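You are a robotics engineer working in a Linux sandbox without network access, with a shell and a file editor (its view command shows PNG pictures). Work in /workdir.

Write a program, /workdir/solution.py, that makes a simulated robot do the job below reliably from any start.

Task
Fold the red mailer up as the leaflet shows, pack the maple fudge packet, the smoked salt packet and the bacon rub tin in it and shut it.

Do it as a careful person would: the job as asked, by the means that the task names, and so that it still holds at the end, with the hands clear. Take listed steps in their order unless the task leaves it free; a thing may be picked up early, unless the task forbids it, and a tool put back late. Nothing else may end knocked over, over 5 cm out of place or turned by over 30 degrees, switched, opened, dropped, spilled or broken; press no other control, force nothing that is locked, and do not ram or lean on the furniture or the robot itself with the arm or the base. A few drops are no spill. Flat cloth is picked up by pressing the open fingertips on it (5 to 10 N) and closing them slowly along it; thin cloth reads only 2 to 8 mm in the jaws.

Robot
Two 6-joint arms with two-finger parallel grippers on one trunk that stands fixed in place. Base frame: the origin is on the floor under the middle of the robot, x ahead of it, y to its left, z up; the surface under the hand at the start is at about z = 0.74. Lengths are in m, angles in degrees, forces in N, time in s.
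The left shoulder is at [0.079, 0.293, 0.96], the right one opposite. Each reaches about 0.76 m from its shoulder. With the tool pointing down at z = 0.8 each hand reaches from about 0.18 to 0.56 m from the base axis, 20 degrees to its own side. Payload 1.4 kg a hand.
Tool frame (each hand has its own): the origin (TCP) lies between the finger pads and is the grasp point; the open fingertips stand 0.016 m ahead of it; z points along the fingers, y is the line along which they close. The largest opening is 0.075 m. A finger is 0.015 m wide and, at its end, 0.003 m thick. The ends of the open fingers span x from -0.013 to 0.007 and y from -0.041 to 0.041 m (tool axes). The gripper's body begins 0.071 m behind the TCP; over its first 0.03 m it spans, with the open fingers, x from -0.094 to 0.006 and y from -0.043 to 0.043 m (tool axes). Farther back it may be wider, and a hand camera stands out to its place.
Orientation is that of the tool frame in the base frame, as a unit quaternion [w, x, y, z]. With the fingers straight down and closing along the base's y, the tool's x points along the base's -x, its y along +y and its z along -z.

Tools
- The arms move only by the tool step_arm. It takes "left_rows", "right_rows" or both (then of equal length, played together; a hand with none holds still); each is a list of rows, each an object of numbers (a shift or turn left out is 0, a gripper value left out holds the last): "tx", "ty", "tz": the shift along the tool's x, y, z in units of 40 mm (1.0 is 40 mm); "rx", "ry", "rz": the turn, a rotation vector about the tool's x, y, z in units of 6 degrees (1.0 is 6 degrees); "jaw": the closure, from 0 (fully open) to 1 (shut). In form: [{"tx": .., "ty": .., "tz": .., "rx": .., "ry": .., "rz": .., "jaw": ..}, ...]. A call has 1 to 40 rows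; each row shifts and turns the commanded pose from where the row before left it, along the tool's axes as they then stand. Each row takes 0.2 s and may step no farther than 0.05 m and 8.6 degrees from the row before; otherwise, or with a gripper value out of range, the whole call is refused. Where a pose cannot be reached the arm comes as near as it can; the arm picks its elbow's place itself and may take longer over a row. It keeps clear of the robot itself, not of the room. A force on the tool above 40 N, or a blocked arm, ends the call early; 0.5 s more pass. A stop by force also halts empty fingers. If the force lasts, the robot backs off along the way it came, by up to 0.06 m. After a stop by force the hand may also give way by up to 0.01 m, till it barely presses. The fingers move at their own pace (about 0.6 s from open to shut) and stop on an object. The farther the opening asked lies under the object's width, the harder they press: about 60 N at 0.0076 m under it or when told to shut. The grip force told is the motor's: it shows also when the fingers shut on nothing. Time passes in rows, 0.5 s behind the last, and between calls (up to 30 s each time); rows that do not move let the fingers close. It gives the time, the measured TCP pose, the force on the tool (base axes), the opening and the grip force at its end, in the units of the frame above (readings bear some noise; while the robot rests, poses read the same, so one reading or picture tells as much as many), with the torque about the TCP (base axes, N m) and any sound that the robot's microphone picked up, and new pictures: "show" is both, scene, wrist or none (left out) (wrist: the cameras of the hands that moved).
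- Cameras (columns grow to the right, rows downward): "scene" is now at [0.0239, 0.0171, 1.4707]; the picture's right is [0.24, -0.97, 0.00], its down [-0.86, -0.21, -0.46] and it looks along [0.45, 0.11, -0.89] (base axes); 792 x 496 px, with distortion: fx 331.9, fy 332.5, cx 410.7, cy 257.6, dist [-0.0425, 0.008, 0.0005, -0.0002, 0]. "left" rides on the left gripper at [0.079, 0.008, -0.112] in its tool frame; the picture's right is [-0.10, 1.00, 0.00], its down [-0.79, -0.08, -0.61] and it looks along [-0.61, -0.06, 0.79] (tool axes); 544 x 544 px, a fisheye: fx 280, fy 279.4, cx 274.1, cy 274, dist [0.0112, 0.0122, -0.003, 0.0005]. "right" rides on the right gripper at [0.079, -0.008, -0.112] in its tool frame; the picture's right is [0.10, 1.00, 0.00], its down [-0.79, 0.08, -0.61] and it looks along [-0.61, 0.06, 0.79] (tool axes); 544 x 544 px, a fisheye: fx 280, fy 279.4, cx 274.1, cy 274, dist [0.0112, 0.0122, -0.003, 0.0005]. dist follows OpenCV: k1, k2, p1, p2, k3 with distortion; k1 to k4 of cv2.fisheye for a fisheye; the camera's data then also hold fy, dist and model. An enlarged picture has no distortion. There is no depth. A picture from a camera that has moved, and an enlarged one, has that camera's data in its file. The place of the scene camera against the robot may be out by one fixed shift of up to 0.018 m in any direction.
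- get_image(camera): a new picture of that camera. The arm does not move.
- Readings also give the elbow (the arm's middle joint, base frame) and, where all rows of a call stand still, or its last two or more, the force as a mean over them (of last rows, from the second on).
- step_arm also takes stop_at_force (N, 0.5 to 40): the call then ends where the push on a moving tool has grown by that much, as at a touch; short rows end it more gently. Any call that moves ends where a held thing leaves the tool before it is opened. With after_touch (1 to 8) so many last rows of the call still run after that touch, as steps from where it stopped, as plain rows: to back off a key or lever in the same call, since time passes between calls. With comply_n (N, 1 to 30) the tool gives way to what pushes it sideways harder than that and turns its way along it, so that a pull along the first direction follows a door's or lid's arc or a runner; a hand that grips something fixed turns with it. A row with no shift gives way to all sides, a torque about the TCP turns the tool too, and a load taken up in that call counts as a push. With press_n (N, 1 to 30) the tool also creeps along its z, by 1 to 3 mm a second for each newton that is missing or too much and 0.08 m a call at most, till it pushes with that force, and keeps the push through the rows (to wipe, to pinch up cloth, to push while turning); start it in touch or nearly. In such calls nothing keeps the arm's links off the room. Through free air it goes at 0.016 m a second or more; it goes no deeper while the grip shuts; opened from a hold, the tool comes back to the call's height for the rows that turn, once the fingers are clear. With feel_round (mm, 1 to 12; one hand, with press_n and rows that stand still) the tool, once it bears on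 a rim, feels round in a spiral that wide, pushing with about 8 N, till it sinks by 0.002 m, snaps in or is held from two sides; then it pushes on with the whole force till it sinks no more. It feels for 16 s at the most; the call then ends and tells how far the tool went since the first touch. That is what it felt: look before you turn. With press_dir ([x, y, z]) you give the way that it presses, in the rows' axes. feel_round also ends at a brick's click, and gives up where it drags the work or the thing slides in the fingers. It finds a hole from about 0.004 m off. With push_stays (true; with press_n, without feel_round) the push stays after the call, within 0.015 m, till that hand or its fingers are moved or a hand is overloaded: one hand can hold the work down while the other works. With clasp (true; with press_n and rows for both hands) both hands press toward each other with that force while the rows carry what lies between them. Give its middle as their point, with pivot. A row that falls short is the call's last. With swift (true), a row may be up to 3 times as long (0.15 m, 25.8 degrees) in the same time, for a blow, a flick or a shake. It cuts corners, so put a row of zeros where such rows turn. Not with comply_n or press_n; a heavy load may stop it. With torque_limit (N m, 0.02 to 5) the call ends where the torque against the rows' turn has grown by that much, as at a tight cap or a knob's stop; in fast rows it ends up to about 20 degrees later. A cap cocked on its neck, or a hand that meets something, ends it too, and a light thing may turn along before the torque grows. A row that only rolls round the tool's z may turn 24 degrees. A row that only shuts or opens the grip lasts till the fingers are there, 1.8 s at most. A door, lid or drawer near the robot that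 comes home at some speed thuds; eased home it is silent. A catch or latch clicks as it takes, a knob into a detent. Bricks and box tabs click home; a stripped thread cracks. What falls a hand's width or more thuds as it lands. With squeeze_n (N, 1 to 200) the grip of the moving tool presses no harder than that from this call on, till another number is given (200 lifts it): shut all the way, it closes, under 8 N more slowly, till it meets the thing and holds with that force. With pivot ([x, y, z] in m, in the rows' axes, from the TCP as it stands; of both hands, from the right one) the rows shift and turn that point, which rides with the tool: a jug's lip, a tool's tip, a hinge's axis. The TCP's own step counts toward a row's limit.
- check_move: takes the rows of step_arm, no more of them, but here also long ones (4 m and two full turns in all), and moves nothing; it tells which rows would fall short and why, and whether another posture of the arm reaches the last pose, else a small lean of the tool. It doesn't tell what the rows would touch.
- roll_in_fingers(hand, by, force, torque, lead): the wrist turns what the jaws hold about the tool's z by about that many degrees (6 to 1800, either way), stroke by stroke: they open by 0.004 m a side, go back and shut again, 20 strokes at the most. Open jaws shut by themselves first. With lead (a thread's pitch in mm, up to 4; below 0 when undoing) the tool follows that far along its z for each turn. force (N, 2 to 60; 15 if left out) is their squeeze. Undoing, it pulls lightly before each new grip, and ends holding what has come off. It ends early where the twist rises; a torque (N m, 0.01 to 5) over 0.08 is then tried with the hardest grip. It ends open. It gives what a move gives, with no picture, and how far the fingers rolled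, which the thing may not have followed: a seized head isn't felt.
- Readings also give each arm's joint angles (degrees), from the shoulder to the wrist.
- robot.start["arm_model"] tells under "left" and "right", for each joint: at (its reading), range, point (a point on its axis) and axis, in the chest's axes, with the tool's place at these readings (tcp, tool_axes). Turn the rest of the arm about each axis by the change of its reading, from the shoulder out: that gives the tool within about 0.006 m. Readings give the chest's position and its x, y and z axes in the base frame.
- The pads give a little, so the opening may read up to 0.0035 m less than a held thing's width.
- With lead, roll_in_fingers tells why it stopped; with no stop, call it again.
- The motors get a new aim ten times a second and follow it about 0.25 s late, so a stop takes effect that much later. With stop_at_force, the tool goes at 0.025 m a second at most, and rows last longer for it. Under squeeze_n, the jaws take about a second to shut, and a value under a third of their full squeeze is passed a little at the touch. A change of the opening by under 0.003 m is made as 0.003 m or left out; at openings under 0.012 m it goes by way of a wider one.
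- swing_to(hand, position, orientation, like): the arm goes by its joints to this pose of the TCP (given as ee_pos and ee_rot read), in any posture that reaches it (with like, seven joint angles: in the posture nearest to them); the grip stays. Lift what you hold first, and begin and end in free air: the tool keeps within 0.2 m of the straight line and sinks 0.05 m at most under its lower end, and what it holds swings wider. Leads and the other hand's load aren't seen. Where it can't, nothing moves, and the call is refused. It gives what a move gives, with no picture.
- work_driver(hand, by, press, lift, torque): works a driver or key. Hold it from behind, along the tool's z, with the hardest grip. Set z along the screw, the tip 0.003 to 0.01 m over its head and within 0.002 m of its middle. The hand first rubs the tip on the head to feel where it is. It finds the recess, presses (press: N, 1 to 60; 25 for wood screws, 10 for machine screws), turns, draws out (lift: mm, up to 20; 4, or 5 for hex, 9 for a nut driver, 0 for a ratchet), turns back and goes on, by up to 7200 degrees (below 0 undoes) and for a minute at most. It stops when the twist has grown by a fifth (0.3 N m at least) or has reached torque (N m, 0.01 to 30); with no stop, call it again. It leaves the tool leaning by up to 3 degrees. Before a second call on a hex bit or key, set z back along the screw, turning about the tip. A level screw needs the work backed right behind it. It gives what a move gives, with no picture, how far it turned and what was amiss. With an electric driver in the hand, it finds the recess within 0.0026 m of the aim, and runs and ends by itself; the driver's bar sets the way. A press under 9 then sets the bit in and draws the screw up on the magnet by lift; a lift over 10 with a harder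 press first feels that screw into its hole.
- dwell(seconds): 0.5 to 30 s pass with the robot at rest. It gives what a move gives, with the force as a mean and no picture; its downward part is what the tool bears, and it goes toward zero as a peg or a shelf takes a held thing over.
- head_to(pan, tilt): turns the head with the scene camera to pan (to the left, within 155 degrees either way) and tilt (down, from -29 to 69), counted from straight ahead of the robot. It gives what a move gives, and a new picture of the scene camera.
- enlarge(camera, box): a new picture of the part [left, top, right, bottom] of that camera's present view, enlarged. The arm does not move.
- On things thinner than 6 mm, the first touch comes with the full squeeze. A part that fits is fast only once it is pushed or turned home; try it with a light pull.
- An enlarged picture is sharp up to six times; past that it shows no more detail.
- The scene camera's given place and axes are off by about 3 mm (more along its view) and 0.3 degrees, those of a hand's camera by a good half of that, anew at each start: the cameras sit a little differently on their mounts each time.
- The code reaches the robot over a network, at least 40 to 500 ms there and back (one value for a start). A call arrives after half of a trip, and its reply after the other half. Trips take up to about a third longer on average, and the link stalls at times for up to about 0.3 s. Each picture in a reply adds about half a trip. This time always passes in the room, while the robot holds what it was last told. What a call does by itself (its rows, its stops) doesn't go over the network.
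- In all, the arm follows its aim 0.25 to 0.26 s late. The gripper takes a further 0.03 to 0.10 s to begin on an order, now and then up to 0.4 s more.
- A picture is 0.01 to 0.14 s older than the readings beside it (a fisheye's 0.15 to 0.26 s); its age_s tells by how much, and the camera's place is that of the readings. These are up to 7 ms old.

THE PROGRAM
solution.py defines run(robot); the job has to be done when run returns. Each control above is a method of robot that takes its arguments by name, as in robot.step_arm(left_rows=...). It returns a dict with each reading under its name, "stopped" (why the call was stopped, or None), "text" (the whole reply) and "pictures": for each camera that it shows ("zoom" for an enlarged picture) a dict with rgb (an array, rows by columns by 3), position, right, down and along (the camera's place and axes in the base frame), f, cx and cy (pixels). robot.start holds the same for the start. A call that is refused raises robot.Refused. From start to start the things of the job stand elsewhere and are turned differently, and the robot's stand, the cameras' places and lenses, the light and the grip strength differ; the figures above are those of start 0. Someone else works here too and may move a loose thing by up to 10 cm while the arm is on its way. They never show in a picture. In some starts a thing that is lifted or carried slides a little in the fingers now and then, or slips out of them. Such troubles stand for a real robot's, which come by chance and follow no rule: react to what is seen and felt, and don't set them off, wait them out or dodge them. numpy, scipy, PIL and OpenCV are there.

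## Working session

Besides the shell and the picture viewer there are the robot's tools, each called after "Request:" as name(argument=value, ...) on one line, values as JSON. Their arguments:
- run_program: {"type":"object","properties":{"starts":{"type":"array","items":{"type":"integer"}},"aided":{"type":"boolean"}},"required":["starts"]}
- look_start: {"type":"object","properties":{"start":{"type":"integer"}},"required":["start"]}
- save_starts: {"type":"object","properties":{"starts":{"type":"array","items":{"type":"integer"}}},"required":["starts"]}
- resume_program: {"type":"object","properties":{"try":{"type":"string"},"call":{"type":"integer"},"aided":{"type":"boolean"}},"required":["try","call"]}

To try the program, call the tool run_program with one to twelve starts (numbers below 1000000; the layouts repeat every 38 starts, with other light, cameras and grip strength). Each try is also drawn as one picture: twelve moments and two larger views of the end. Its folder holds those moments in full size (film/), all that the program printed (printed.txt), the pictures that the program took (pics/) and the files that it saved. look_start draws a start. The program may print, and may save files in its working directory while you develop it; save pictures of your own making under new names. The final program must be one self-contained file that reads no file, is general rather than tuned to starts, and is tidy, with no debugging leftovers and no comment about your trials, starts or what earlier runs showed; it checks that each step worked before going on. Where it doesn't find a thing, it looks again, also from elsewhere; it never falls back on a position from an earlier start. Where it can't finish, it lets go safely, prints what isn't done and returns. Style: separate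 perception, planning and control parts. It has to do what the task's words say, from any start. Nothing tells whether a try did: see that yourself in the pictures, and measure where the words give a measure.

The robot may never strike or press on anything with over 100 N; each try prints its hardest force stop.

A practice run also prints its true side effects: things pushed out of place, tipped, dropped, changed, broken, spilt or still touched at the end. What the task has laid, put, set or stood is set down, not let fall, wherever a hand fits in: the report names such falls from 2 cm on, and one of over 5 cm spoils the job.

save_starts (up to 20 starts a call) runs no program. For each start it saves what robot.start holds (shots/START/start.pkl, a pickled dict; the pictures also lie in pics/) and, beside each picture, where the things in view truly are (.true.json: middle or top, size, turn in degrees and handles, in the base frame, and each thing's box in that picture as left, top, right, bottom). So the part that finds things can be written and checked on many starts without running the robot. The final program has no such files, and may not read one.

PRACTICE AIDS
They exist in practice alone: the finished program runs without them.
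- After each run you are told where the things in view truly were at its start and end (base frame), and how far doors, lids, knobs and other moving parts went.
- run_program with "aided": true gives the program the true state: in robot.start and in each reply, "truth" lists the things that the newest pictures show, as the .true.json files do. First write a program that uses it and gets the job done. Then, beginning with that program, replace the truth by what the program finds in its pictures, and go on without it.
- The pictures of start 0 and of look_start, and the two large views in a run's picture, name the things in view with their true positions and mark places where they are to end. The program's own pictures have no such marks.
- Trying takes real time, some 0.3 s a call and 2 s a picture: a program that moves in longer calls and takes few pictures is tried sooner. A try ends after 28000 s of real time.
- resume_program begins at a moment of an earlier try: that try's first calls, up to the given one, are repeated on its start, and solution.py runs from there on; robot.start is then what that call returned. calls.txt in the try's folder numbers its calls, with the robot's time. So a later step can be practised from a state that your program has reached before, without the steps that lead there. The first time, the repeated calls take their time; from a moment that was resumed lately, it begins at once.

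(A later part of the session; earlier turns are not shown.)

```bash
cd /workdir/dev; cat src/35_sight.py; cat devtail.py stages.py
```

```text
class Grid:
    """Square cells on a level plane; the rows run along x and the columns along y."""

    def __init__(self, origin, shape, cell, height=0.0):
        self.origin, self.shape, self.cell, self.height = np.asarray(origin, float), shape, cell, height
        rows, columns = np.indices(shape)
        self.points = np.dstack([origin[0] + cell * rows, origin[1] + cell * columns, np.full(shape, height)])

    def cells(self, points):
        """The rows and columns of the cells nearest to these points."""
        index = np.round((points[..., :2] - self.origin) / self.cell).astype(int)
        return tuple(np.moveaxis(np.clip(index, 0, np.array(self.shape) - 1), -1, 0))

    def mask(self, polygons):
        mask = np.zeros(self.shape, np.uint8)
        for polygon in polygons:
            corners = (polygon[:, :2] - self.origin) / self.cell
            cv2.fillPoly(mask, [np.round(corners[:, ::-1] * 16).astype(np.int32)], 1, shift=4)
        return mask

    def shadow(self, eye, points):
        """Where the eye sees these points on the plane."""
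        return eye + (points - eye) * ((eye[2] - self.height) / (eye[2] - points[:, 2:]))

    def view(self, picture, image):
        return picture.sample(image, picture.project(self.points))

    def seen(self, picture, spheres):
        """Which cells the picture shows, clear of the arms."""
        hidden = hidden_by(spheres, picture.pose.p, self.points[::2, ::2].reshape(-1, 3))
        hidden = hidden.reshape(self.shape[0] // 2, -1).repeat(2, 0).repeat(2, 1)
        return picture.contains(picture.project(self.points)) & ~hidden

    def distances(self, mask):
        """How far each cell lies from the mask."""
        return cv2.distanceTransform((mask == 0).astype(np.uint8), cv2.DIST_L2, 5).clip(0, 1000) * self.cell


BENCH = Grid((-100, -800), (290, 400), 4.0)


def disc(radius):
    return cv2.getStructuringElement(cv2.MORPH_ELLIPSE, (2 * radius + 1, 2 * radius + 1))


def convex(points):
    """The corners of the convex hull of these points, going by x and y."""
    return points[cv2.convexHull(points[:, :2].astype(np.float32), returnPoints=False)[:, 0]]


def mailer_mask(grid, eye, places):
    """The cells that the mailer's panels at these places hide from the eye."""
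    outlines = [place(PANELS[name].outline) for name, place in places.items()]
    return cv2.morphologyEx(grid.mask([grid.shadow(eye, outline) for outline in outlines]), cv2.MORPH_CLOSE, disc(1))


def item_mask(grid, eye, item, place):
    """The cells that an item hides from the eye."""
    corners = place(np.vstack([item.outline, item.outline + Item.HEIGHT * Z]))
    return grid.mask([convex(grid.shadow(eye, corners))])


def match_mailer(picture, tracker, around, swings, radius):
    """Where the mailer's outline, turned by one of the swings, best fits the red in a picture."""
    evidence = np.where(BENCH.view(picture, picture.redness) > RED, 1, -1) * BENCH.seen(picture, tracker.spheres())
    best = (-1.0, around)
    for swing in swings:
        place = Pose.flat(*around.p[:2], around.yaw + swing)
        inside = mailer_mask(BENCH, picture.pose.p, tracker.panel_places(place=place))
        fringe = cv2.dilate(inside, disc(5))
        left, top, width, height = cv2.boundingRect(fringe)
        template = (2.0 * inside - fringe)[top:top + height, left:left + width]
        scores = cv2.matchTemplate(evidence.astype(np.float32), template.astype(np.float32), cv2.TM_CCORR) / fringe.sum()
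        rows, columns = np.indices(scores.shape)
        scores[np.hypot(rows - top, columns - left) * BENCH.cell > radius] = -1
        _, score, _, (column, row) = cv2.minMaxLoc(scores)
        if score > best[0]:
            best = (score, place.shifted(BENCH.cell * vec(row - top, column - left, 0)))
    return best[1]


def tints(colours):
    """The red and the blue of colours against their green, as logarithms."""
    logs = np.log(colours + 10)
    return logs[..., [0, 2]] - logs[..., [1]]


def contrast(image):
    return np.sqrt((np.array(np.gradient(image, axis=(0, 1))) ** 2).sum((0, 3)))


def table_tint(colours):
    """The tint that this light and camera give to the grey of the table."""
    tint = tints(colours[colours.sum(-1) > 120])
    tint = tint[np.linalg.norm(tint, axis=-1) < 0.35]
    return np.median(tint, 0) if len(tint) else np.zeros(2)


def item_evidence(colours, grey, item):
    """From 0 to 1, how far each colour leans from grey toward the item's."""
    tint = tints(colours) - grey
    along = tint @ unit(item.tint)
    match = np.clip((along / (np.linalg.norm(tint, axis=-1) + 1e-6) - 0.8) / 0.1, 0, 1)
    return (match * np.clip((along - 0.05) / (0.3 * norm(item.tint)), 0, 1)).astype(np.float32)


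def item_sightings(picture, spheres, item, region):
    """The points of a region that look most like the item, each with the table's tint."""
    colours, seen = BENCH.view(picture, picture.rgb), BENCH.seen(picture, spheres)
    grey, eye = table_tint(colours[seen & region]), picture.pose.p
    evidence = item_evidence(colours, grey, item) * seen
    ring = disc(17).astype(np.float32)
    ring[3:-3, 3:-3] -= disc(14)
    score = cv2.blur(evidence, (9, 9)) - 2 * cv2.filter2D(evidence, -1, ring / ring.sum())
    score = cv2.blur(score, (3, 3)) * region
    for _ in range(2):
        _, best, _, (column, row) = cv2.minMaxLoc(score)
        if best > 0.1:
            point = BENCH.points[row, column]
            yield point + (eye - point) * vec(1, 1, 0) * Item.HEIGHT / 2 / eye[2], grey
        cv2.circle(score, (column, row), 15, 0, -1)


def fit_item(picture, spheres, item, near, grey=None, radius=24):
    """The item's place within a radius of a point, from its tint and the rim of its top, and how well that fits."""
    half = 52 + radius
    grid = Grid(near[:2] - half, (2 * half, 2 * half), 1.0, near[2] + Item.HEIGHT)
    colours, seen = grid.view(picture, picture.rgb), grid.seen(picture, spheres)
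    if seen.mean() < 0.2:
        return Pose(near), 0.0
    evidence = (2 * item_evidence(colours, table_tint(colours[seen]) if grey is None else grey, item) - 0.6) * seen
    edges = np.tanh(contrast(cv2.GaussianBlur(np.log(colours + 20), (0, 0), 1.0)) / 0.15) * seen

    def best_of(yaws):
        fits = []
        for yaw in yaws:
            place, core = Pose(near, turn(Z, yaw)), np.s_[radius:-radius, radius:-radius]
            body, top = item_mask(grid, picture.pose.p, item, place), grid.mask([place(item.outline)])
            rim = cv2.morphologyEx(top, cv2.MORPH_GRADIENT, disc(1))
            layers = (evidence, (2.0 * body - cv2.dilate(body, disc(4))) / body.sum()), (edges, rim / rim.sum())
            scores = sum(cv2.matchTemplate(image.astype(np.float32), template[core].astype(np.float32), cv2.TM_CCORR)
                         for image, template in layers)
            _, score, _, (column, row) = cv2.minMaxLoc(scores)
            fits.append((score, place.shifted(vec(row - radius, column - radius, 0))))
        return max(fits, key=lambda fit: fit[0])

    score, place = best_of([0] if item.round else range(0, 180, 8))
    if not item.round:
        score, place = best_of(place.yaw + np.arange(-6, 6.1, 1.5))
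    return place, score


class Table:
    """Where the table top is, and what stands on it besides the things of the job."""

    ROBOT_EDGE = 195.0

    def __init__(self, picture, spheres, covered):
        """`covered` marks the cells that the mailer hides."""
        colours = BENCH.view(picture, picture.rgb)
        seen = BENCH.seen(picture, spheres) & (BENCH.points[..., 0] > self.ROBOT_EDGE)
        logs, covered = np.log(colours + 20), cv2.dilate(covered, disc(3))
        shore = (cv2.dilate(covered, disc(7)) > covered) & seen
        grey = np.linalg.norm(tints(colours) - table_tint(colours[shore]), axis=2) < 0.16
        even = cv2.morphologyEx((seen & grey & (contrast(logs) < 0.09)).astype(np.uint8), cv2.MORPH_OPEN, disc(2))
        count, patches = cv2.connectedComponents(even, connectivity=4)
        brightness, bare = logs.mean(2), np.zeros(BENCH.shape, np.uint8)
        usual = np.median(brightness[shore & (even > 0)])
        for patch in (patches == label for label in range(1, count)):
            if (patch & shore).sum() > 30 and abs(np.median(brightness[patch & shore]) - usual) < 0.3:
                bare[patch] = 1
        self.top = BENCH.mask([convex(BENCH.points[bare > 0])])
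        clear = cv2.morphologyEx(bare | covered, cv2.MORPH_CLOSE, disc(3))
        things = cv2.morphologyEx(self.top & ~clear & seen, cv2.MORPH_OPEN, disc(10))
        self.things = cv2.dilate(things, disc(5)) & self.top & ~clear
        self._from_things, self._from_edge = BENCH.distances(self.things), BENCH.distances(1 - self.top)

    def room(self, points):
        """How far these points lie from the things that stand on the table."""
        return self._from_things[BENCH.cells(points)]

    def support(self, points):
        """How far these points lie inside the table's edge."""
        return self._from_edge[BENCH.cells(points)]


class Sight:
    """Takes the pictures and keeps the estimates of the mailer, the items and the table."""

    def __init__(self, robot, arms):
        self.robot, self.tracker = robot, Tracker(arms)
        self.overview, self.table, self.items = None, None, {}

    def picture(self, camera):
        picture = Picture(camera, self.robot.get_image(camera=camera)["pictures"][camera])
        self.tracker.place_camera(picture)
        if camera == "scene":
            self.overview = picture
        return picture

    def close_up(self, points, margin=10):
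        """An enlarged picture of the scene around these points."""
        self.tracker.place_camera(self.overview)
        pixels, size = self.overview.project(points), self.overview.size
        low, high = pixels.min(0) - margin, pixels.max(0) + margin
        half = size / 2 * np.clip(((high - low) / size).max(), 1 / 6, 1)
        middle = np.clip((low + high) / 2, half, size - half)
        box = [int(v) for v in (*(middle - half), *(middle + half))]
        picture = Picture("scene", self.robot.enlarge(camera="scene", box=box)["pictures"]["zoom"])
        self.tracker.place_camera(picture)
        return picture

    def mailer_picture(self):
        places = self.tracker.panel_places()
        return self.close_up(np.vstack([place(PANELS[name].outline) for name, place in places.items()]), 16)

    def find_mailer(self, creases=(), anywhere=False):
        """Search for the mailer, around its last place or on the whole table. Some creases may have moved."""
        picture, tracker = self.picture("scene"), self.tracker
        before = tracker.snapshot()
        place, span, radius = (Pose.flat(400, 0, 0), 180, 450) if anywhere else (tracker.place, 48, 140)
        for swings in (np.arange(-span, span + 1, 6), np.arange(-6, 7, 2), np.arange(-2, 3)):
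            place = match_mailer(picture, tracker, place, swings, radius)
        tracker.expect_place(place, 10, 3)
        if tracker.fit(picture, tracker.steady(creases)):
            tracker.loosen(6, 2)
            if tracker.measure(self.mailer_picture(), creases):
                return True
        tracker.restore(before)
        tracker.place_camera(picture)
        return False

    def look(self, hand, *creases):
        """Refine the estimate with a hand's camera; search anew if the mailer is not where it was. Tell if it is seen."""
        self.tracker.loosen()
        picture = self.picture(hand)
        return self.tracker.measure(picture, creases) or self.find_mailer(creases) and self.tracker.measure(picture, creases)

    def measure(self, *creases):
        """Find the mailer's place anew, and the angles of these creases however far they are off."""
        self.tracker.loosen(4, 2)
        if not (self.tracker.measure(self.mailer_picture(), creases) or self.find_mailer(creases)
                or self.find_mailer(creases, anywhere=True)):
            raise Setback("the mailer is not to be seen")

    def map_table(self):
        tracker, picture = self.tracker, self.overview
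        tracker.place_camera(picture)
        self.table = Table(picture, tracker.spheres(), mailer_mask(BENCH, picture.pose.p, tracker.panel_places()))

    def find_item(self, item, picture):
        """Search the table for an item, as far as a picture shows it."""
        spheres, region = self.tracker.spheres(), cv2.dilate(self.table.top, disc(3)) & ~self.table.things
        for near, grey in item_sightings(picture, spheres, item, region > 0):
            closer = self.close_up(near + 70 * np.array([X, -X, Y, -Y]), 0) if picture.camera == "scene" else picture
            place, score = fit_item(closer, spheres, item, near, grey)
            if score > 0.95:
                self.items[item] = place
                return True
        self.items.pop(item, None)
        return False

    def check_item(self, item, picture, radius=24):
        """Refine an item's place with a picture, if that shows it where it was."""
        place, score = fit_item(picture, self.tracker.spheres(), item, self.items[item].p, None, radius)
        if score > 0.65:
            self.items[item] = place
        return score > 0.65


# ---------------------------------------------------------------- development harness
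import os, sys, pickle, time, re, traceback, io
np.set_printoptions(precision=0, suppress=True, linewidth=200)
def variant(): return int(re.search(r'start(\d+)', os.path.basename(os.getcwd())).group(1)) // 38
def abbr(n): return ''.join(w[0] for w in n.split())
class Proxy:
    def __init__(s, robot):
        s._r, s.start, s.Refused, s.calls, s.truth, s.clock = robot, robot.start, robot.Refused, 0, {}, 0
        s._see(robot.start)
    def _see(s, r):
        s.clock = r.get('clock', s.clock)
        if 'left_width' in r: s.last = r
        if r.get('pictures'): s.fresh = set()
        for t in r.get('truth', []): s.truth[t['name'].replace('red mailer ', '')] = t; s.fresh.add(t['name'].replace('red mailer ', ''))
    fresh = set()
    def __getattr__(s, n):
        f = getattr(s._r, n)
        def g(**kw):
            s.calls += 1; r = f(**kw); s._see(r)
            for l in r['text'].split('\n'):
                if re.search('sound|heard|leant|click|thud|out of reach', l): print('   TEXT', s.calls, l[:220])
            if r.get('stopped'): print('   STOPPED', s.calls, where(), r['stopped'][:70], r['left_contact_force'], r['right_contact_force'])
            if n in ('get_image', 'enlarge') and JOB:
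                J = JOB[0]; d = dict(list(r['pictures'].values())[0]); d['rgb'] = cv2.imencode('.jpg', d['rgb'], [1, 97, cv2.IMWRITE_JPEG_SAMPLING_FACTOR, 0x111111])[1]
                pickle.dump(dict(camera=kw['camera'], data=d, state=state_of(J), truth=dict(s.truth), fresh=s.fresh, where=where()), open(f'p{s.calls:03d}.pkl', 'wb'))
            return r
        return g
def where():
    return '>'.join(f'{f.name}' for f in traceback.extract_stack() if hasattr(Job, f.name) and f.name not in ('achieve', '__init__') or hasattr(Hands, f.name) and f.name != '__init__')[-60:]
JOB = []; MISSED = {}; AT = None
def state_of(J):
    o = dict(tipped=J.tracker.tipped, state=J.tracker.state.copy(), cover=J.tracker.cover.copy(), arms={}, calls=J.robot.calls)
    for h, a in J.body.arms.items():
        o['arms'][h] = {k: ((v.p, v.R) if isinstance(v, Pose) else v) for k, v in vars(a).items() if k != 'chain'}
    o['items'] = {i.name: (p.p, p.R) for i, p in J.sight.items.items()}
    return o
def set_state(J, o):
    J.tracker.state, J.tracker.cover, J.robot.calls, J.tracker.tipped = o['state'], o['cover'], o['calls'], o.get('tipped', False)
    for h, a in J.body.arms.items():
        for k, v in o['arms'][h].items(): setattr(a, k, Pose(*v) if isinstance(v, tuple) else v)
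    J.sight.items = {i: Pose(*o['items'][i.name]) for i in ITEMS if i.name in o['items']}
    J.sight.table = Table.__new__(Table); vars(J.sight.table).update(o['table'])
    J.packed = set(ITEMS) if RESUME[1] in ('pack', 'wings', 'flaps') else set()
    J.hands.holder = o['holder']; J.hands.grip = J.HOLDING_GRIPS[o['holder']] if o['grip'] else None
def true_angles(J): return {n: t['now'] for n, t in J.robot.truth.items() if n in PANELS and 'now' in t}
SHOWN = {}
def say(J, tag): print(f'[{J.robot.calls} {J.robot.clock:.0f}s] {tag}')
def changes(J):
    o = []
    for n, v in sorted(true_angles(J).items(), key=lambda t: CREASES.index(t[0])):
        if abs(v - SHOWN.get(n, 0)) > 2.5: SHOWN[n] = v; o.append(f'{abbr(n)}={v:.0f}')
    m = J.robot.truth.get('red mailer')
    if m:
        now = vec(m['centre'][0] * 1000, m['centre'][1] * 1000, m['yaw'], m['tilt'])
        if np.abs(now - SHOWN.get('place', 0)).max() > 3.5: SHOWN['place'] = now; o.append(f'at{now}')
    return ' '.join(o)
def note(J, tag):
    if J.robot.truth and J.sight.overview and NOTES:
        J.sight.mailer_picture()
        if J.tracker.angles['right inner wall'] > 50 and J.tracker.angles['left inner wall'] > 50:
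            J.sight.close_up(J.tracker.place(np.array([[-70, -40, 90], [70, 30, 150.]])))
    P = J.tracker.place; s = ''
    for h, a in J.body.arms.items():
        e = P.R.T @ (a.pose.p - a.goal.p)
        if norm(e) > (13 if a.load[2] < -9 else 6): s += f' {h[0]}err{e}'
    say(J, f'  {tag}: {changes(J)}{s}')
def item_note(J, item):
    P = J.tracker.place.inverse() @ J.sight.items[item]; s = f'  {item.name} at {P.p[:2]} {P.yaw:.0f}'
    t, m = J.robot.truth.get(item.name), J.robot.truth.get('red mailer')
    if t and m and norm(P.p) < 120:
        T = Pose.flat(m['centre'][0] * 1000, m['centre'][1] * 1000, m['yaw']).inverse() @ Pose.flat(t['centre'][0] * 1000, t['centre'][1] * 1000, t['yaw'])
        s += f' TRUE {T.p[:2]} {T.yaw:.0f} z{t["centre"][2] * 1000 - 740:.0f} tilt {t.get("tilt", 0):.0f}'
    say(J, s)
Job.note, Job.say, Job.item_note = note, say, item_note
_measure = Sight.measure
def measure(s, *creases):
    _measure(s, *creases); J = JOB[0]; T = true_angles(J)
    bad = [f'{abbr(n)}~{J.angle(n):.0f}' + (f'(TRUE {T[n]:.0f})' if n in J.robot.fresh and abs(J.angle(n) - T[n]) > 6 else '') for n in CREASES
           if n in creases or n in T and n in J.robot.fresh and abs(J.angle(n) - T[n]) > 9]
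    c = changes(J)
    if bad or c: say(J, f'  measured {" ".join(bad)}{" tipped" * J.tracker.tipped} | {c}')
Sight.measure = measure
_check = Sight.check_item
def check_item(s, item, picture, *a):
    r = _check(s, item, picture, *a); J = JOB[0]
    if not r:
        print('   check_item failed', J.robot.calls, item.name, picture.camera, round(fit_item(picture, s.tracker.spheres(), item, s.items[item].p)[1], 2))
        t, m = J.robot.truth.get(item.name), J.robot.truth.get('red mailer')
        if t and m and picture.camera == 'scene' and norm(vec(*t['centre']) - m['centre']) < .085: print('   CHEAT'); return True
    return r
Sight.check_item = check_item
_fit = Tracker.fit
def fit(s, p, *a):
    r = _fit(s, p, *a)
    if s.share < .6: print('   fit', JOB[0].robot.calls, p.camera, round(s.share, 2), where()[-30:])
    return r
Tracker.fit = fit
_solve = Arm.solve
def solve(s, pose, q=None):
    q, m = _solve(s, pose, q)
    if m > 3 and sys._getframe(1).f_code.co_name.startswith('rows') and MISSED.get(JOB[0].robot.calls, 0) + 10 < m + 9:
        MISSED[JOB[0].robot.calls] = m + 30; print('   MISS', s.name, round(m), pose.p.round(), np.degrees(q).round(), where()[-40:])
    return q, m
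Arm.solve = solve
def checkpoint(J, name):
    pickle.dump(dict(state_of(J), start={k: v for k, v in J.first.items() if k != 'pictures'}, overview=J.sight.overview.data, truth=J.robot.truth, table=vars(J.sight.table),
                     holder=J.hands.holder, grip=J.hands.grip is not None), open(f'c_{name}.pkl', 'wb'))
    print('===', name, 'call', J.robot.calls)
def run(robot):
    sys.stdout = open('log.txt', 'w', buffering=1); t0 = time.time()
    robot = Proxy(robot); stages = list(STAGES)
    if RESUME:
        o = pickle.load(open(f'/workdir/runs/{RESUME[0]}/c_{RESUME[1]}.pkl', 'rb')); robot.start = o['start']; robot.truth = o['truth']
    J = Job(robot); J.first = robot.start; JOB.append(J)
    if RESUME:
        set_state(J, o); J.sight.overview = Picture('scene', o['overview'])
        stages = stages[[n for n, f in stages].index(RESUME[1]) + 1:]
        if AT:
            p = pickle.load(open(f'/workdir/runs/{RESUME[0]}/p{AT:03d}.pkl', 'rb')); set_state(J, {**o, **p['state']}); robot.truth = p['truth']
    try:
        for n, f in stages:
            f(J); checkpoint(J, n)
            if n == STOP: break
    except Failure as e: print('FAILURE', e)
    except Exception: traceback.print_exc(file=sys.stdout)
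    note(J, f'end real {time.time() - t0:.0f} cpu {time.process_time():.0f}')

def startno(): return int(re.search(r'start(\d+)', os.path.basename(os.getcwd())).group(1))
NOTES=True
STAGES=[('survey',Job.survey),('front',Job.fold_front_wall),('back',Job.fold_back_wall),('ears_l',lambda J:J.fold_ears(LEFT)),('ears_r',lambda J:J.fold_ears(RIGHT)),
 ('side_r',lambda J:J.fold_side(RIGHT)),('side_l',lambda J:J.fold_side(LEFT)),('pack',Job.pack),('wings',Job.fold_wings),('flaps',Job.fold_tuck),('shut',Job.shut)]
```

```bash
cd /workdir/dev; cat src/30_vision.py
```

```text
# ==========================================================================================
# Perception: pictures, and the fit of the mailer's model to them
# ==========================================================================================

RED = 0.23


class Picture:
    """One picture with its lens, and the camera's place as the robot gives it."""

    def __init__(self, camera, data):
        self.camera, self.data = camera, data
        self.given = Pose(world_point(data["position"]), np.stack([data["right"], data["down"], data["along"]], 1))
        self.pose = self.given
        self.focal = vec(data["f"], data.get("fy", data["f"]))
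        self.centre = vec(data["cx"], data["cy"])
        self.rgb = cv2.GaussianBlur(data["rgb"].astype(np.float32), (0, 0), 0.8)
        self.size = vec(*self.rgb.shape[1::-1])
        red, green, blue = np.moveaxis(self.rgb, 2, 0)
        total = red + green + blue + 15
        cut_off = np.clip((red - 215) / 30, 0, 1.2) * np.maximum(red - green - np.abs(green - blue), 0)
        self.redness = (red - green + cut_off) / total  # overexposure cuts the red off first
        self.shade = np.log(total)

    def project(self, points):
        local = (points - self.pose.p) @ self.pose.R
        radius, depth = np.hypot(local[..., 0], local[..., 1]) + 1e-9, local[..., 2]
        k = self.data.get("dist", np.zeros(4))
        if self.data.get("model") == "fisheye":
            angle = np.arctan2(radius, depth)
            scale = angle * np.polyval([k[3], k[2], k[1], k[0], 1], angle ** 2) / radius
        else:
            depth = np.maximum(depth, 1.0)
            scale = np.polyval([k[1], k[0], 1], np.minimum(radius / depth, 2) ** 2) / depth
        return local[..., :2] * scale[..., None] * self.focal + self.centre

    def contains(self, pixels, margin=3):
        inside = ((pixels > margin) & (pixels < self.size - 1 - margin)).all(-1)
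        if self.data.get("model") == "fisheye":
            inside &= np.linalg.norm(pixels - self.centre, axis=-1) < 1.07 * self.focal[0]
        return inside

    @staticmethod
    def sample(image, pixels):
        pixels = pixels.astype(np.float32)
        return cv2.remap(image, pixels[..., 0], pixels[..., 1], cv2.INTER_LINEAR, borderMode=cv2.BORDER_REPLICATE)


def inside_outline(points, outline):
    """Which of the points lie inside the polygon, going by x and y."""
    a, b = outline, np.roll(outline, -1, 0)
    x, y = points[:, None, 0], points[:, None, 1]
    crossing = a[:, 0] + (y - a[:, 1]) * (b[:, 0] - a[:, 0]) / (b[:, 1] - a[:, 1] + 1e-9)
    return (((a[:, 1] > y) != (b[:, 1] > y)) & (x < crossing)).sum(1) % 2 == 1


def first_hits(eye, targets, places):
    """How far the eye sees toward each target till it meets a panel, and that panel's normal."""
    rays = (targets - eye) / np.linalg.norm(targets - eye, axis=1)[:, None]
    distance, normal = np.full(len(rays), np.inf), np.zeros_like(rays)
    for name, place in places.items():
        outline = PANELS[name].outline
        origin, local = place.inverse()(eye), rays @ place.R
        reach = (CARD / 2 - origin[2]) / (local[:, 2] + 1e-12)
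        points = origin + local * reach[:, None]
        near = (points[:, :2] > outline[:, :2].min(0)) & (points[:, :2] < outline[:, :2].max(0))
        hit = np.flatnonzero(near.all(1) & (reach > 0) & (reach < distance))
        hit = hit[inside_outline(points[hit], outline)]
        distance[hit], normal[hit] = reach[hit], place.R[:, 2]
    return distance, normal


def hidden_by(spheres, eye, points):
    """Which of the points the eye cannot see for the spheres or for the robot's stand."""
    centres, radii = spheres
    distance = np.linalg.norm(points - eye, axis=1)
    along = (points - eye) / distance[:, None] @ (centres - eye).T
    off = np.sum((centres - eye) ** 2, 1) - along ** 2
    around_eye = np.linalg.norm(centres - eye, axis=1) < radii + 20
    (edge, top), (x, _, z) = Arm.STAND_CORNER, (points - eye).T
    under_stand = (eye[2] > top) & ((edge + 8 - eye[0]) * z < (top - eye[2]) * x)
    return ((off < radii ** 2) & (along > 0) & (along < distance[:, None]) & ~around_eye).any(1) | under_stand


def outline_samples(outline, spacing=4.0):
    """Points along a panel's sides, the outward normals there, and which of them show the flutes' ends."""
    points, normals = [], []
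    for a, b in zip(outline, np.roll(outline, -1, 0)):
        count = int(norm(b - a) / spacing) - 1
        if count > 0:
            points += list(np.linspace(a, b, count + 2)[1:-1])
            normals += [unit(cross(b - a, Z))] * count
    points, normals = np.array(points), np.array(normals)
    joined = np.any([inside_outline(points + 0.7 * normals, panel.outline) for panel in PANELS.values()], 0)
    return points, normals, ~joined & (np.abs(normals[:, 1]) > 0.7)


EDGE_SAMPLES = {name: outline_samples(panel.outline) for name, panel in PANELS.items()}


class Edges:
    """The points on the panels' edges that a picture should show.

    Each is either on the border of the red, or on a stripe of cut flutes that lies before red,
    or on a mere step in the shade between two red faces.
    """

    def __init__(self, picture, places, spheres, names=PANELS):
        eye = picture.pose.p
        points = np.vstack([places[name](EDGE_SAMPLES[name][0]) for name in names])
        outward = np.vstack([EDGE_SAMPLES[name][1] @ places[name].R.T for name in names])
        fluted = np.concatenate([EDGE_SAMPLES[name][2] for name in names])
        counts = [len(EDGE_SAMPLES[name][0]) for name in names]
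        normal = np.repeat([places[name].R[:, 2] for name in names], counts, 0)
        panel = np.repeat(list(names), counts)

        distance = np.linalg.norm(points - eye, axis=1)
        rays = (points - eye) / distance[:, None]
        away = cross(rays, cross(outward, normal))
        facing = np.linalg.norm(away, axis=1)
        away *= (np.sign(np.sum(away * outward, 1)) / (facing + 1e-9))[:, None]
        rim = normal * np.sign(np.sum(normal * away, 1))[:, None] * CARD / 2
        edge_on, backed = np.abs(np.sum(normal * rays, 1)) < 0.07, np.ones(len(points), bool)
        backed[edge_on] = np.isfinite(first_hits(eye, (points - rim - 2.5 * away)[edge_on], places)[0])
        away[~backed], rim[~backed] = -away[~backed], -rim[~backed]
        backed[edge_on] = np.isfinite(first_hits(eye, (points - rim - 2.5 * away)[edge_on], places)[0])
        behind, behind_normal = first_hits(eye, points + rim + 2.5 * away, places)
        on_red = np.isfinite(behind)
        fluted &= np.sum(outward * rays, 1) < -0.35
        same_face = (np.abs(np.sum(behind_normal * normal, 1)) > 0.8) & (behind < distance + 14)
        seen = (first_hits(eye, points, places)[0] > distance - 5) | edge_on
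        seen &= (behind > distance - 12) & ~same_face & (facing > 0.3) & backed
        points = points + rim * (~on_red * np.where(fluted, -1, 1))[:, None]
        seen &= picture.contains(picture.project(points), 6) & ~hidden_by(spheres, eye, points)

        self.points, self.panel = points[seen], panel[seen]
        self.border, self.stripe = ~on_red[seen], (on_red & fluted)[seen]
        self.distinct = self.border | self.stripe
        self.pixels = picture.project(self.points)
        slopes = np.stack([picture.project(self.points + 0.05 * axis) - self.pixels for axis in (X, Y, Z)], 2) / 0.05
        along = np.einsum("nij,nj->ni", slopes, cross(outward, normal)[seen])
        across = along[:, ::-1] * [1, -1] / (np.linalg.norm(along, axis=1)[:, None] + 1e-12)
        self.across = across * np.sign(np.einsum("ni,nij,nj->n", across, slopes, away[seen]))[:, None]
        self.gradient = np.einsum("ni,nij->nj", self.across, slopes)
        self.scale = np.linalg.norm(self.gradient, axis=1)
        crowded = np.zeros(len(self.points), bool)
        for name in set(panel[edge_on]):
            crowded |= np.abs(places[name].inverse()(self.points)[:, 2] - CARD / 2) < 4
        self.noise = np.hypot(0.5, np.select([crowded, self.border, self.stripe], [1.8, 0.4, 0.6], 1.2) * self.scale)

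    def responses(self, picture, offsets):
        """How well an edge of the expected kind shows at these offsets across each point's edge."""
        pixels = self.pixels[:, None] + offsets[:, None] * self.across[:, None]

        def on_both_sides(image, gap):
            step = (gap * self.across)[:, None]
            return picture.sample(image, pixels - step), picture.sample(image, pixels + step)

        gap = np.where(self.stripe, 2 + CARD / 2 * self.scale, 3)[:, None]
        inner, outer = on_both_sides(picture.redness, gap)
        border = np.subtract(*on_both_sides(picture.redness, 1)) * (outer <= RED) / 0.15
        stripe = (np.minimum(inner, outer) - picture.sample(picture.redness, pixels)) * (outer > RED) / 0.18
        step = np.abs(np.subtract(*on_both_sides(picture.shade, 1))) * (outer > RED) / 0.15
        response = np.select([self.border[:, None], self.stripe[:, None]], [border, stripe], step)
        return response * (inner > RED) * picture.contains(pixels)

    def find(self, picture, reach):
        """For each point the offset of the best edge within its reach, and whether there is one."""
        offsets = np.arange(-int(reach.max()) - 1, int(reach.max()) + 1.1, 0.5)
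        response = self.responses(picture, offsets)
        peak = np.zeros_like(response, bool)
        peak[:, 1:-1] = (response[:, 1:-1] >= response[:, :-2]) & (response[:, 1:-1] > response[:, 2:])
        nearness = np.exp(-0.5 * (offsets / reach[:, None]) ** 2) * (np.abs(offsets) <= reach[:, None])
        score = np.sqrt(np.clip(response, 0, 2)) * nearness * (peak & (response > 0.35))
        rows, best = np.arange(len(score)), np.clip(score.argmax(1), 1, len(offsets) - 2)
        before, at, after = (response[rows, best + i] for i in (-1, 0, 1))
        fraction = np.clip(0.5 * (before - after) / np.minimum(before - 2 * at + after, -1e-6), -1, 1)
        return offsets[best] + 0.5 * fraction, score.max(1) > 0

    def evidence(self, picture, leeway=3.5):
        """What each point tells: an edge found within some millimetres counts for the model, none against it."""
        if not len(self.points):
            return np.zeros(0)
        reach = 1 + leeway * self.scale
        offsets, found = self.find(picture, reach)
        return (found * (1.7 - 0.7 * (offsets / reach) ** 2) - 0.7) * np.where(self.distinct, 1, 0.3)


class Tracker:
    """One estimate of the mailer's place and creases and of the errors of cameras and arms.

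    The state holds, in millimetres and radians: the mailer's x, y and yaw; its crease angles;
    the scene camera's error; for each arm the offsets of its joints, of its stand and of its
    camera; and the play in the joints of the arm that took the newest picture. While the back
    wall is only slightly bent, the mailer may be tipped: it then rests on its lid.
    """

    PLACE, SCENE, PLAY = slice(0, 3), slice(19, 25), slice(61, 67)
    CREASE = {name: 3 + i for i, name in enumerate(CREASES)}
    JOINTS = {"left": slice(25, 31), "right": slice(43, 49)}
    STAND = {"left": slice(31, 37), "right": slice(49, 55)}
    MOUNT = {"left": slice(37, 43), "right": slice(55, 61)}
    PLAY_SPREAD = np.radians(0.12)
    STAND_PIVOT = vec(400, 0, 0)
    ENOUGH = 0.55

    def __init__(self, arms):
        self.arms = arms
        arm = np.r_[[np.radians(1.8)] * 6, [1.5] * 3, [0.004] * 3, [1.2] * 3, [0.003] * 3]
        spread = np.r_[100, 100, 1, [0.01] * len(CREASES), [9] * 3, [0.006] * 3, arm, arm, [self.PLAY_SPREAD] * 6]
        self.state, self.cover, self.tipped = np.zeros(len(spread)), np.diag(spread ** 2), False

    @property
    def place(self):
        x, y, yaw = self.state[self.PLACE]
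        return Pose.flat(x, y, np.degrees(yaw))

    @property
    def angles(self):
        return {name: float(np.degrees(self.state[i])) for name, i in self.CREASE.items()}

    def spread(self, crease):
        return float(np.degrees(np.sqrt(self.cover[self.CREASE[crease], self.CREASE[crease]])))

    def panel_places(self, angles=None, place=None):
        motions, place = fold(angles or self.angles), place or self.place
        if self.tipped:
            place = place @ motions["back wall"].inverse()
        return {name: place @ motion for name, motion in motions.items()}

    def steady(self, creases):
        """The panels that stay in their places when these creases bend."""
        if self.tipped and "back wall" in creases:
            return [name for name in PANELS if hangs_on(name, ["back wall"])]
        return [name for name in PANELS if not hangs_on(name, creases)]

    def snapshot(self):
        return self.state.copy(), self.cover.copy(), self.tipped

    def restore(self, snapshot):
        self.state, self.cover, self.tipped = snapshot[0].copy(), snapshot[1].copy(), snapshot[2]

    def spheres(self):
        centres, radii = zip(*(arm.spheres() for arm in self.arms.values()))
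        return np.vstack(centres), np.concatenate(radii)

    def _forget(self, index, value, spread):
        self.cover[index, :] = self.cover[:, index] = 0
        self.state[index], self.cover[index, index] = value, spread ** 2

    def expect_place(self, place, shift, swing):
        for i, (value, spread) in enumerate(zip((*place.p[:2], np.radians(place.yaw)),
                                                (shift, shift, np.radians(swing)))):
            self._forget(i, value, spread)

    def expect_angle(self, crease, angle, spread):
        self._forget(self.CREASE[crease], np.radians(angle), np.radians(spread))

    def loosen(self, shift=2.0, swing=1.0, bend=1.0):
        """Allow for small motions since the last picture."""
        self.cover[:19, :19] += np.diag(np.r_[shift, shift, np.radians(swing), [np.radians(bend)] * 16] ** 2)

    def place_camera(self, picture):
        """Set the picture's camera, and the arms, to where the estimate has them."""
        for hand, arm in self.arms.items():
            arm.joint_offsets = self.state[self.JOINTS[hand]].copy()
            arm.stand = Pose(self.STAND_PIVOT).nudged(self.state[self.STAND[hand]]) @ Pose(-self.STAND_PIVOT)
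        if picture.camera == "scene":
            picture.pose = picture.given.nudged(self.state[self.SCENE])
        else:
            arm = self.arms[picture.camera]
            mount = arm.reading.inverse() @ picture.given @ Pose().nudged(self.state[self.MOUNT[arm.name]])
            picture.pose = arm.forward(arm.q + self.state[self.PLAY])[0] @ mount

    def _jacobian(self, picture, edges, places):
        """How each edge point's offset in the picture changes with the state."""
        g, points = edges.gradient, edges.points
        H = np.zeros((len(points), len(self.state)))

        def about(pivot):
            return cross(points - pivot, g)

        H[:, :2], H[:, 2] = g[:, :2], about(self.place.p)[:, 2]
        carried = {name: edges.panel == name for name in PANELS}
        for name in CREASES[::-1]:
            panel, place = PANELS[name], places[name]
            moved = carried[name] - float(self.tipped and name == "back wall")
            H[:, self.CREASE[name]] = about(place(panel.hinge)) @ (place.R @ panel.axis) * moved
            carried[panel.parent] = carried[panel.parent] | carried[name]
        if picture.camera == "scene":
            H[:, self.SCENE] = -np.c_[g, about(picture.pose.p)]
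            return H
        hand, arm = picture.camera, self.arms[picture.camera]
        _, pivots, axes = arm.chain.links(arm.q + arm.joint_offsets)
        H[:, self.JOINTS[hand]] = H[:, self.PLAY] = -np.stack([about(p) @ a for p, a in zip(pivots, axes)], 1)
        H[:, self.STAND[hand]] = -np.c_[g, about(self.STAND_PIVOT)]
        H[:, self.MOUNT[hand]] = -np.c_[g @ picture.pose.R, about(picture.pose.p) @ picture.pose.R]
        return H

    def scan(self, picture, crease):
        """Try a crease's angles. One far from the last is taken only if the panels are seen there."""
        angles, spheres, steady = self.angles, self.spheres(), self.steady([crease])
        least = 0 if crease == "back wall" else -44 if "ear" in crease else -20
        most = min(angles[crease] + (36 if crease == "front wall" else 44), 132)
        self.place_camera(picture)

        def score(angle):
            edges = Edges(picture, self.panel_places({**angles, crease: angle}), spheres)
            evidence, change = edges.evidence(picture), (angle - angles[crease]) / 8
            seen = abs(change) < 1 or evidence[~np.isin(edges.panel, steady)].sum() > 4
            return evidence.sum() - 2.5 * np.log1p(change ** 2) - 1000 * (not seen)

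        self.expect_angle(crease, max(steps(least, most, 4), key=score), 4)

    def fit(self, picture, names=PANELS):
        """Fit the estimate to some panels in a picture, unless that shows too few of their edges."""
        for index in range(self.PLAY.start, self.PLAY.stop):
            self._forget(index, 0.0, self.PLAY_SPREAD)
        prior, information = self.state.copy(), np.linalg.inv(self.cover)
        spheres, share = self.spheres(), 0.0
        for trust in (2.5, 1.6, 1.0, 0.5, 0.25, 0.1, 0.0):
            self.place_camera(picture)
            places = self.panel_places()
            edges = Edges(picture, places, spheres, names)
            if edges.distinct.sum() < 30:
                share = 0.0
                break
            H, noise = self._jacobian(picture, edges, places), edges.noise
            reach = np.clip(trust * np.sqrt(np.sum(H @ self.cover * H, 1)) + 2.5 * noise, 2, 50)
            offsets, found = edges.find(picture, reach)
            step = np.zeros(len(prior))
            for width in (1.0, 0.7, 0.5, 0.35, 0.3):
                misfit = (offsets - H @ step) / np.maximum(width * reach, noise)
                weight = found / (1 + misfit ** 2) ** 2 / (3 * noise) ** 2
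                posterior = information + (H.T * weight) @ H
                step = np.linalg.solve(posterior, H.T @ (weight * offsets) + information @ (prior - self.state))
            self.state = self.state + step
            share = float(np.mean((found & (np.abs(offsets - H @ step) < 2 * noise))[edges.distinct]))
        if share > self.ENOUGH:
            self.cover = np.linalg.inv(posterior)
        else:
            self.state = prior
        self.state[self.PLAY] = 0
        self.place_camera(picture)
        self.share = share  #dev
        return share > self.ENOUGH

    def measure(self, picture, creases):
        """Fit the mailer's place, and the angles of these creases however far they are off."""
        before, fits = self.snapshot(), []
        may_rock = "back wall" in creases and 3 < self.angles["back wall"] < 60
        for tipped in (False, True) if may_rock else (self.tipped,):
            self.restore(before)
            self.tipped = tipped
            if self.fit(picture, self.steady(creases)):
                for crease in creases:
                    self.scan(picture, crease)
                if creases:
                    self.fit(picture)
                fits.append((Edges(picture, self.panel_places(), self.spheres()).evidence(picture).sum(), self.snapshot()))
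        self.restore(max(fits, key=lambda fit: fit[0])[1] if fits else before)
        self.place_camera(picture)
        self.fits = [round(fit[0]) for fit in fits]  #dev
        return bool(fits)
```

```bash
cd /workdir/dev; cat lg.sh; ls ../runs | tail -20; grep -h "STOPPED\|While\|FAILURE\|Trace" ../runs/064*/log.txt | cut -c1-200; for r in 475 485 488; do grep -n -B4 -A4 "STOPPED" ../runs/064_start$r/log.txt | cut -c1-170; echo; done
```

```text
#!/bin/bash
# lg.sh DIR [from-regex [to-regex]]
sed -n "/${2:-.}/,/${3:-ZZZZ}/p" /workdir/runs/$1/log.txt | grep -v 'journey' | sed 's/\[\([0-9]*\) [0-9]*s\]/\1/; s/  */ /g; s/\. / /g; s/\.\]/]/g; s/\[ /[/g' | cut -c1-${W:-125}
059_start305
060_start305
061_start305
062_start305
063_start305
064_start474
064_start475
064_start478
064_start480
064_start481
064_start482
064_start483
064_start484
064_start485
064_start486
064_start487
064_start488
065_start484
066_start488
067_start488
   STOPPED 229 fold_side>roll_side>move>move stopped in row 12 (right hand): the held thing left the tool; the comm [0.1, 1.0, 3.3] [-0.6, -0.1, 1.1]
   STOPPED 274 fold_side>roll_side>move>move stopped in row 12 (left hand): the held thing left the tool; the comma [-0.6, -0.9, 0.0] [0.0, -1.4, 2.2]
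   STOPPED 445 shut>shut_lid>tuck_in>move>move stopped in row 4 (right hand): the held thing left the tool; the comma [-1.1, 1.7, 3.1] [-0.4, -0.8, 2.3]
   STOPPED 452 shut>shut_lid>tuck_in>move>move stopped in row 7 (right hand): the arm was blocked (hand on something  [-0.4, 1.7, 2.1] [0.0, -1.6, 1.1]
While trying to shut the lid: stopped in row 7 (right hand): the arm was blocked (hand on something outside); the commanded pose is now the measured one
While trying to shut the lid: the tuck flap does not bend far enough
FAILURE could not shut the lid
   STOPPED 481 shut>shut_lid>tuck_in>move>move stopped in row 12 (right hand): the force on the tool passed its limit [0.6, 1.1, 1.6] [-3.3, -0.3, -2.6]
While trying to shut the lid: stopped in row 12 (right hand): the force on the tool passed its limit at 40 N (the readings are from after the stop); the commanded pose is now the measured one
   STOPPED 483 shut>back_off>withdraw>move>move stopped in row 5 (right hand): the force on the tool passed its limit  [-1.1, 0.5, 0.0] [10.2, 3.6, 1.7]
   STOPPED 494 shut>shut_lid>tuck_in>move>move stopped in row 12 (right hand): the force on the tool passed its limit [-0.5, 1.1, 1.3] [-9.2, -5.1, -7.8]
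While trying to shut the lid: stopped in row 12 (right hand): the force on the tool passed its limit at 40 N (the readings are from after the stop); the commanded pose is now the measured one
   STOPPED 496 shut>back_off>withdraw>move>move stopped in row 4 (right hand): the force on the tool passed its limit  [-0.1, 1.2, -0.3] [9.3, 3.9, 2.7]
FAILURE could not shut the lid
While trying to raise the back wall: the mailer is not to be seen
While trying to raise the back wall: the mailer is not to be seen
While trying to raise the back wall: the mailer is not to be seen
While trying to raise the back wall: the mailer is not to be seen
While trying to raise the back wall: the mailer is not to be seen
While trying to raise the back wall: the mailer is not to be seen
While trying to raise the back wall: the mailer is not to be seen
FAILURE could not raise the back wall
   STOPPED 458 shut>shut_lid>withdraw>move>move stopped in row 7 (right hand): the held thing left the tool; the comma [-1.0, 0.0, 1.5] [0.0, 0.3, 1.1]
   STOPPED 539 shut>shut_lid>move>move stopped in row 9 (right hand): the arm was blocked; the commanded pose [-1.3, 2.2, 2.2] [0.2, -0.5, 1.9]
While trying to shut the lid: stopped in row 9 (right hand): the arm was blocked; the commanded pose is now the measured one
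FAILURE could not shut the lid
   STOPPED 97 fold_front_wall>raise_front_wall>bite>move>move stopped in row 12 (right hand): the held thing left the tool; the comm [0.4, 0.2, -0.9] [2.5, 0.1, 1.9]
   STOPPED 98 fold_front_wall>raise_front_wall>bite>move>move stopped in row 1 (right hand): the held thing left the tool; the comma [0.1, 0.1, 0.3] [0.7, -1.4, -0.4]
While trying to shut the lid: the tuck flap does not bend far enough
While trying to fold the right side: the wall is not rolled round the ears
   STOPPED 294 fold_side>roll_side>move>move stopped in row 12 (left hand): the held thing left the tool; the comma [-0.9, 0.2, 0.1] [-0.7, -1.0, 2.0]
   STOPPED 500 shut>shut_lid>withdraw>move>move stopped in row 6 (right hand): the held thing left the tool; the comma [-0.2, 1.4, 2.8] [1.3, 0.4, 0.7]
   STOPPED 51 fold_front_wall>raise_front_wall>bite>move>move stopped in row 2 (right hand): the force on the tool passed its limit  [0.8, 0.1, -0.8] [-0.1, 0.0, 3.7]
   STOPPED 56 fold_front_wall>raise_front_wall>bite>move>move stopped in row 2 (right hand): the force on the tool passed its limit  [-0.9, -0.1, 0.4] [-0.1, -0.4, 4.6]
   STOPPED 639 shut>shut_lid>withdraw>move>move stopped in row 7 (right hand): the held thing left the tool; the comma [-0.5, -0.4, 1.3] [0.8, -0.8, 0.8]
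While trying to shut the lid: the tuck flap does not bend far enough
   STOPPED 40 fold_front_wall>raise_front_wall>bite>move>move stopped in row 2 (left hand): the force on the tool passed its limit a [-0.7, -0.2, 3.4] [0.0, 0.0, -0.2]
   STOPPED 52 fold_front_wall>raise_front_wall>bite>move>move stopped in row 2 (left hand): the force on the tool passed its limit a [-0.6, 0.5, 3.8] [-1.3, 0.0, -0.7]
   STOPPED 67 fold_front_wall>raise_front_wall>bite>move>move stopped in row 12 (left hand): the force on the tool passed its limit  [-1.0, 0.6, -0.2] [0.1, -0.1, -0.2]
   STOPPED 453 shut>shut_lid>withdraw>move>move stopped in row 7 (right hand): the held thing left the tool; the comma [-0.3, -0.5, 1.5] [-0.5, 0.0, 0.2]
145-[473 1100s]   measured l~8 tf~32 | bw=91 l=5 tf=30 at[458.  15. -86.   0.]
146-=== flaps call 473
147-[473 1100s] shut the lid
148-   MISS right 12 [516. -42. 221.] [ 27.  60.  14.  86.  64. -60.] shut>shut_lid>tuck_in>move>move
149:   STOPPED 481 shut>shut_lid>tuck_in>move>move stopped in row 12 (right hand): the force on the tool passed its limit [0.6, 1.1, 1.6] [-3.3, -0.3, -2.6]
150-While trying to shut the lid: stopped in row 12 (right hand): the force on the tool passed its limit at 40 N (the readings are from after the stop); the commanded pos
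151-   MISS right 3 [526. -41. 233.] [ 27.  52.  28.  77.  65. -59.] shut>back_off>withdraw>move>move
152:   STOPPED 483 shut>back_off>withdraw>move>move stopped in row 5 (right hand): the force on the tool passed its limit  [-1.1, 0.5, 0.0] [10.2, 3.6, 1.7]
153-[486 1138s] shut the lid
154-   fit 491 right 0.0 shut>shut_lid>tuck_in>come_to
155-   fit 493 right 0.0 shut>shut_lid>tuck_in>come_to
156-   MISS right 3 [505.  -7. 215.] [ 31.  56.  23.  79.  65. -56.] shut>shut_lid>tuck_in>move>move
157:   STOPPED 494 shut>shut_lid>tuck_in>move>move stopped in row 12 (right hand): the force on the tool passed its limit [-0.5, 1.1, 1.3] [-9.2, -5.1, -7.8]
158-While trying to shut the lid: stopped in row 12 (right hand): the force on the tool passed its limit at 40 N (the readings are from after the stop); the commanded pos
159-   MISS right 7 [523. -35. 234.] [ 28.  60.  11.  86.  66. -59.] shut>back_off>withdraw>move>move
160:   STOPPED 496 shut>back_off>withdraw>move>move stopped in row 4 (right hand): the force on the tool passed its limit  [-0.1, 1.2, -0.3] [9.3, 3.9, 2.7]
161-[499 1167s] shut the lid
162-   fit 501 left 0.4 hut>shut_lid>hold_down>come_to
163-   fit 506 right 0.01 shut>shut_lid>tuck_in>come_to
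164-   fit 508 right 0.0 shut>shut_lid>tuck_in>come_to

9-   journey left 1 0 [23. 23.]
10-[38 60s] bite grip 1 32 ease 22
11-[42 68s] bite 1.3 
12-[49 84s] bite 10.2 fw=9
13:   STOPPED 51 fold_front_wall>raise_front_wall>bite>move>move stopped in row 2 (right hand): the force on the tool passed its limit  [0.8, 0.1, -0.8] [-0.1, 0.0, 3.7]
14-[54 93s] bite 10.2 
15:   STOPPED 56 fold_front_wall>raise_front_wall>bite>move>move stopped in row 2 (right hand): the force on the tool passed its limit  [-0.9, -0.1, 0.4] [-0.1, -0.4, 4.6
16-[59 102s] bite 10.2 
17-[67 122s] bite 30.7 fw=27 at[399. -42. -98.   0.]
18-   journey right 1 -3 [ 28. 170.]
19-[76 148s]   measured fw~69 | fw=68

8-[30 54s]   measured fw~-2 | at[368. -63. -82.   0.]
9-[30 54s] raise the front wall
10-[34 54s] bite grip -1 -32 ease 14
11-[38 65s] bite -0.2 
12:   STOPPED 40 fold_front_wall>raise_front_wall>bite>move>move stopped in row 2 (left hand): the force on the tool passed its limit a [-0.7, -0.2, 3.4] [0.0, 0.0, -0.2]
13-[43 74s] bite 1.8 
14-[50 92s] bite 8.2 fw=7
15:   STOPPED 52 fold_front_wall>raise_front_wall>bite>move>move stopped in row 2 (left hand): the force on the tool passed its limit a [-0.6, 0.5, 3.8] [-1.3, 0.0, -0.7]
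16-[55 102s] bite 9.5 
17-[63 125s] bite 23.0 fw=21 at[376. -62. -81.   0.]
18:   STOPPED 67 fold_front_wall>raise_front_wall>bite>move>move stopped in row 12 (left hand): the force on the tool passed its limit  [-1.0, 0.6, -0.2] [0.1, -0.1, -0.2
19-   journey left 1 -3 [ 28. 170.]
20-[71 147s]   measured fw~56 | fw=56 at[381. -63. -81.   0.]
21-=== front call 71
22-[72 147s]   measured fw~56 bw~0 | 
--
144-[441 976s]    seen 90 44 115
145-[445 982s]   closing [ 67. 114.] lead [ 0.  2. 12.] lag [ -5. -19. -18.]: l=46 tf=131 rerr[ 5. 16.  6.]
146-[446 982s]    seen 90 49 115
147-[450 988s]   released: tf=93 rerr[ 9. 17.  9.]
148:   STOPPED 453 shut>shut_lid>withdraw>move>move stopped in row 7 (right hand): the held thing left the tool; the comma [-0.3, -0.5, 1.5] [-0.5, 0.0, 0.2]
149-[460 1018s] side view 90 20 80 l=21 tf=78 at[382.  -4. -94.   0.]
150-[460 1018s] shut the lid
151-[469 1037s]   closing [22. 80.] lead [ 0.  4. 10.] lag [-4.  7. -5.]:  rerr[  4. -11.  -5.]
152-[470 1037s]    seen 89 25 132
```

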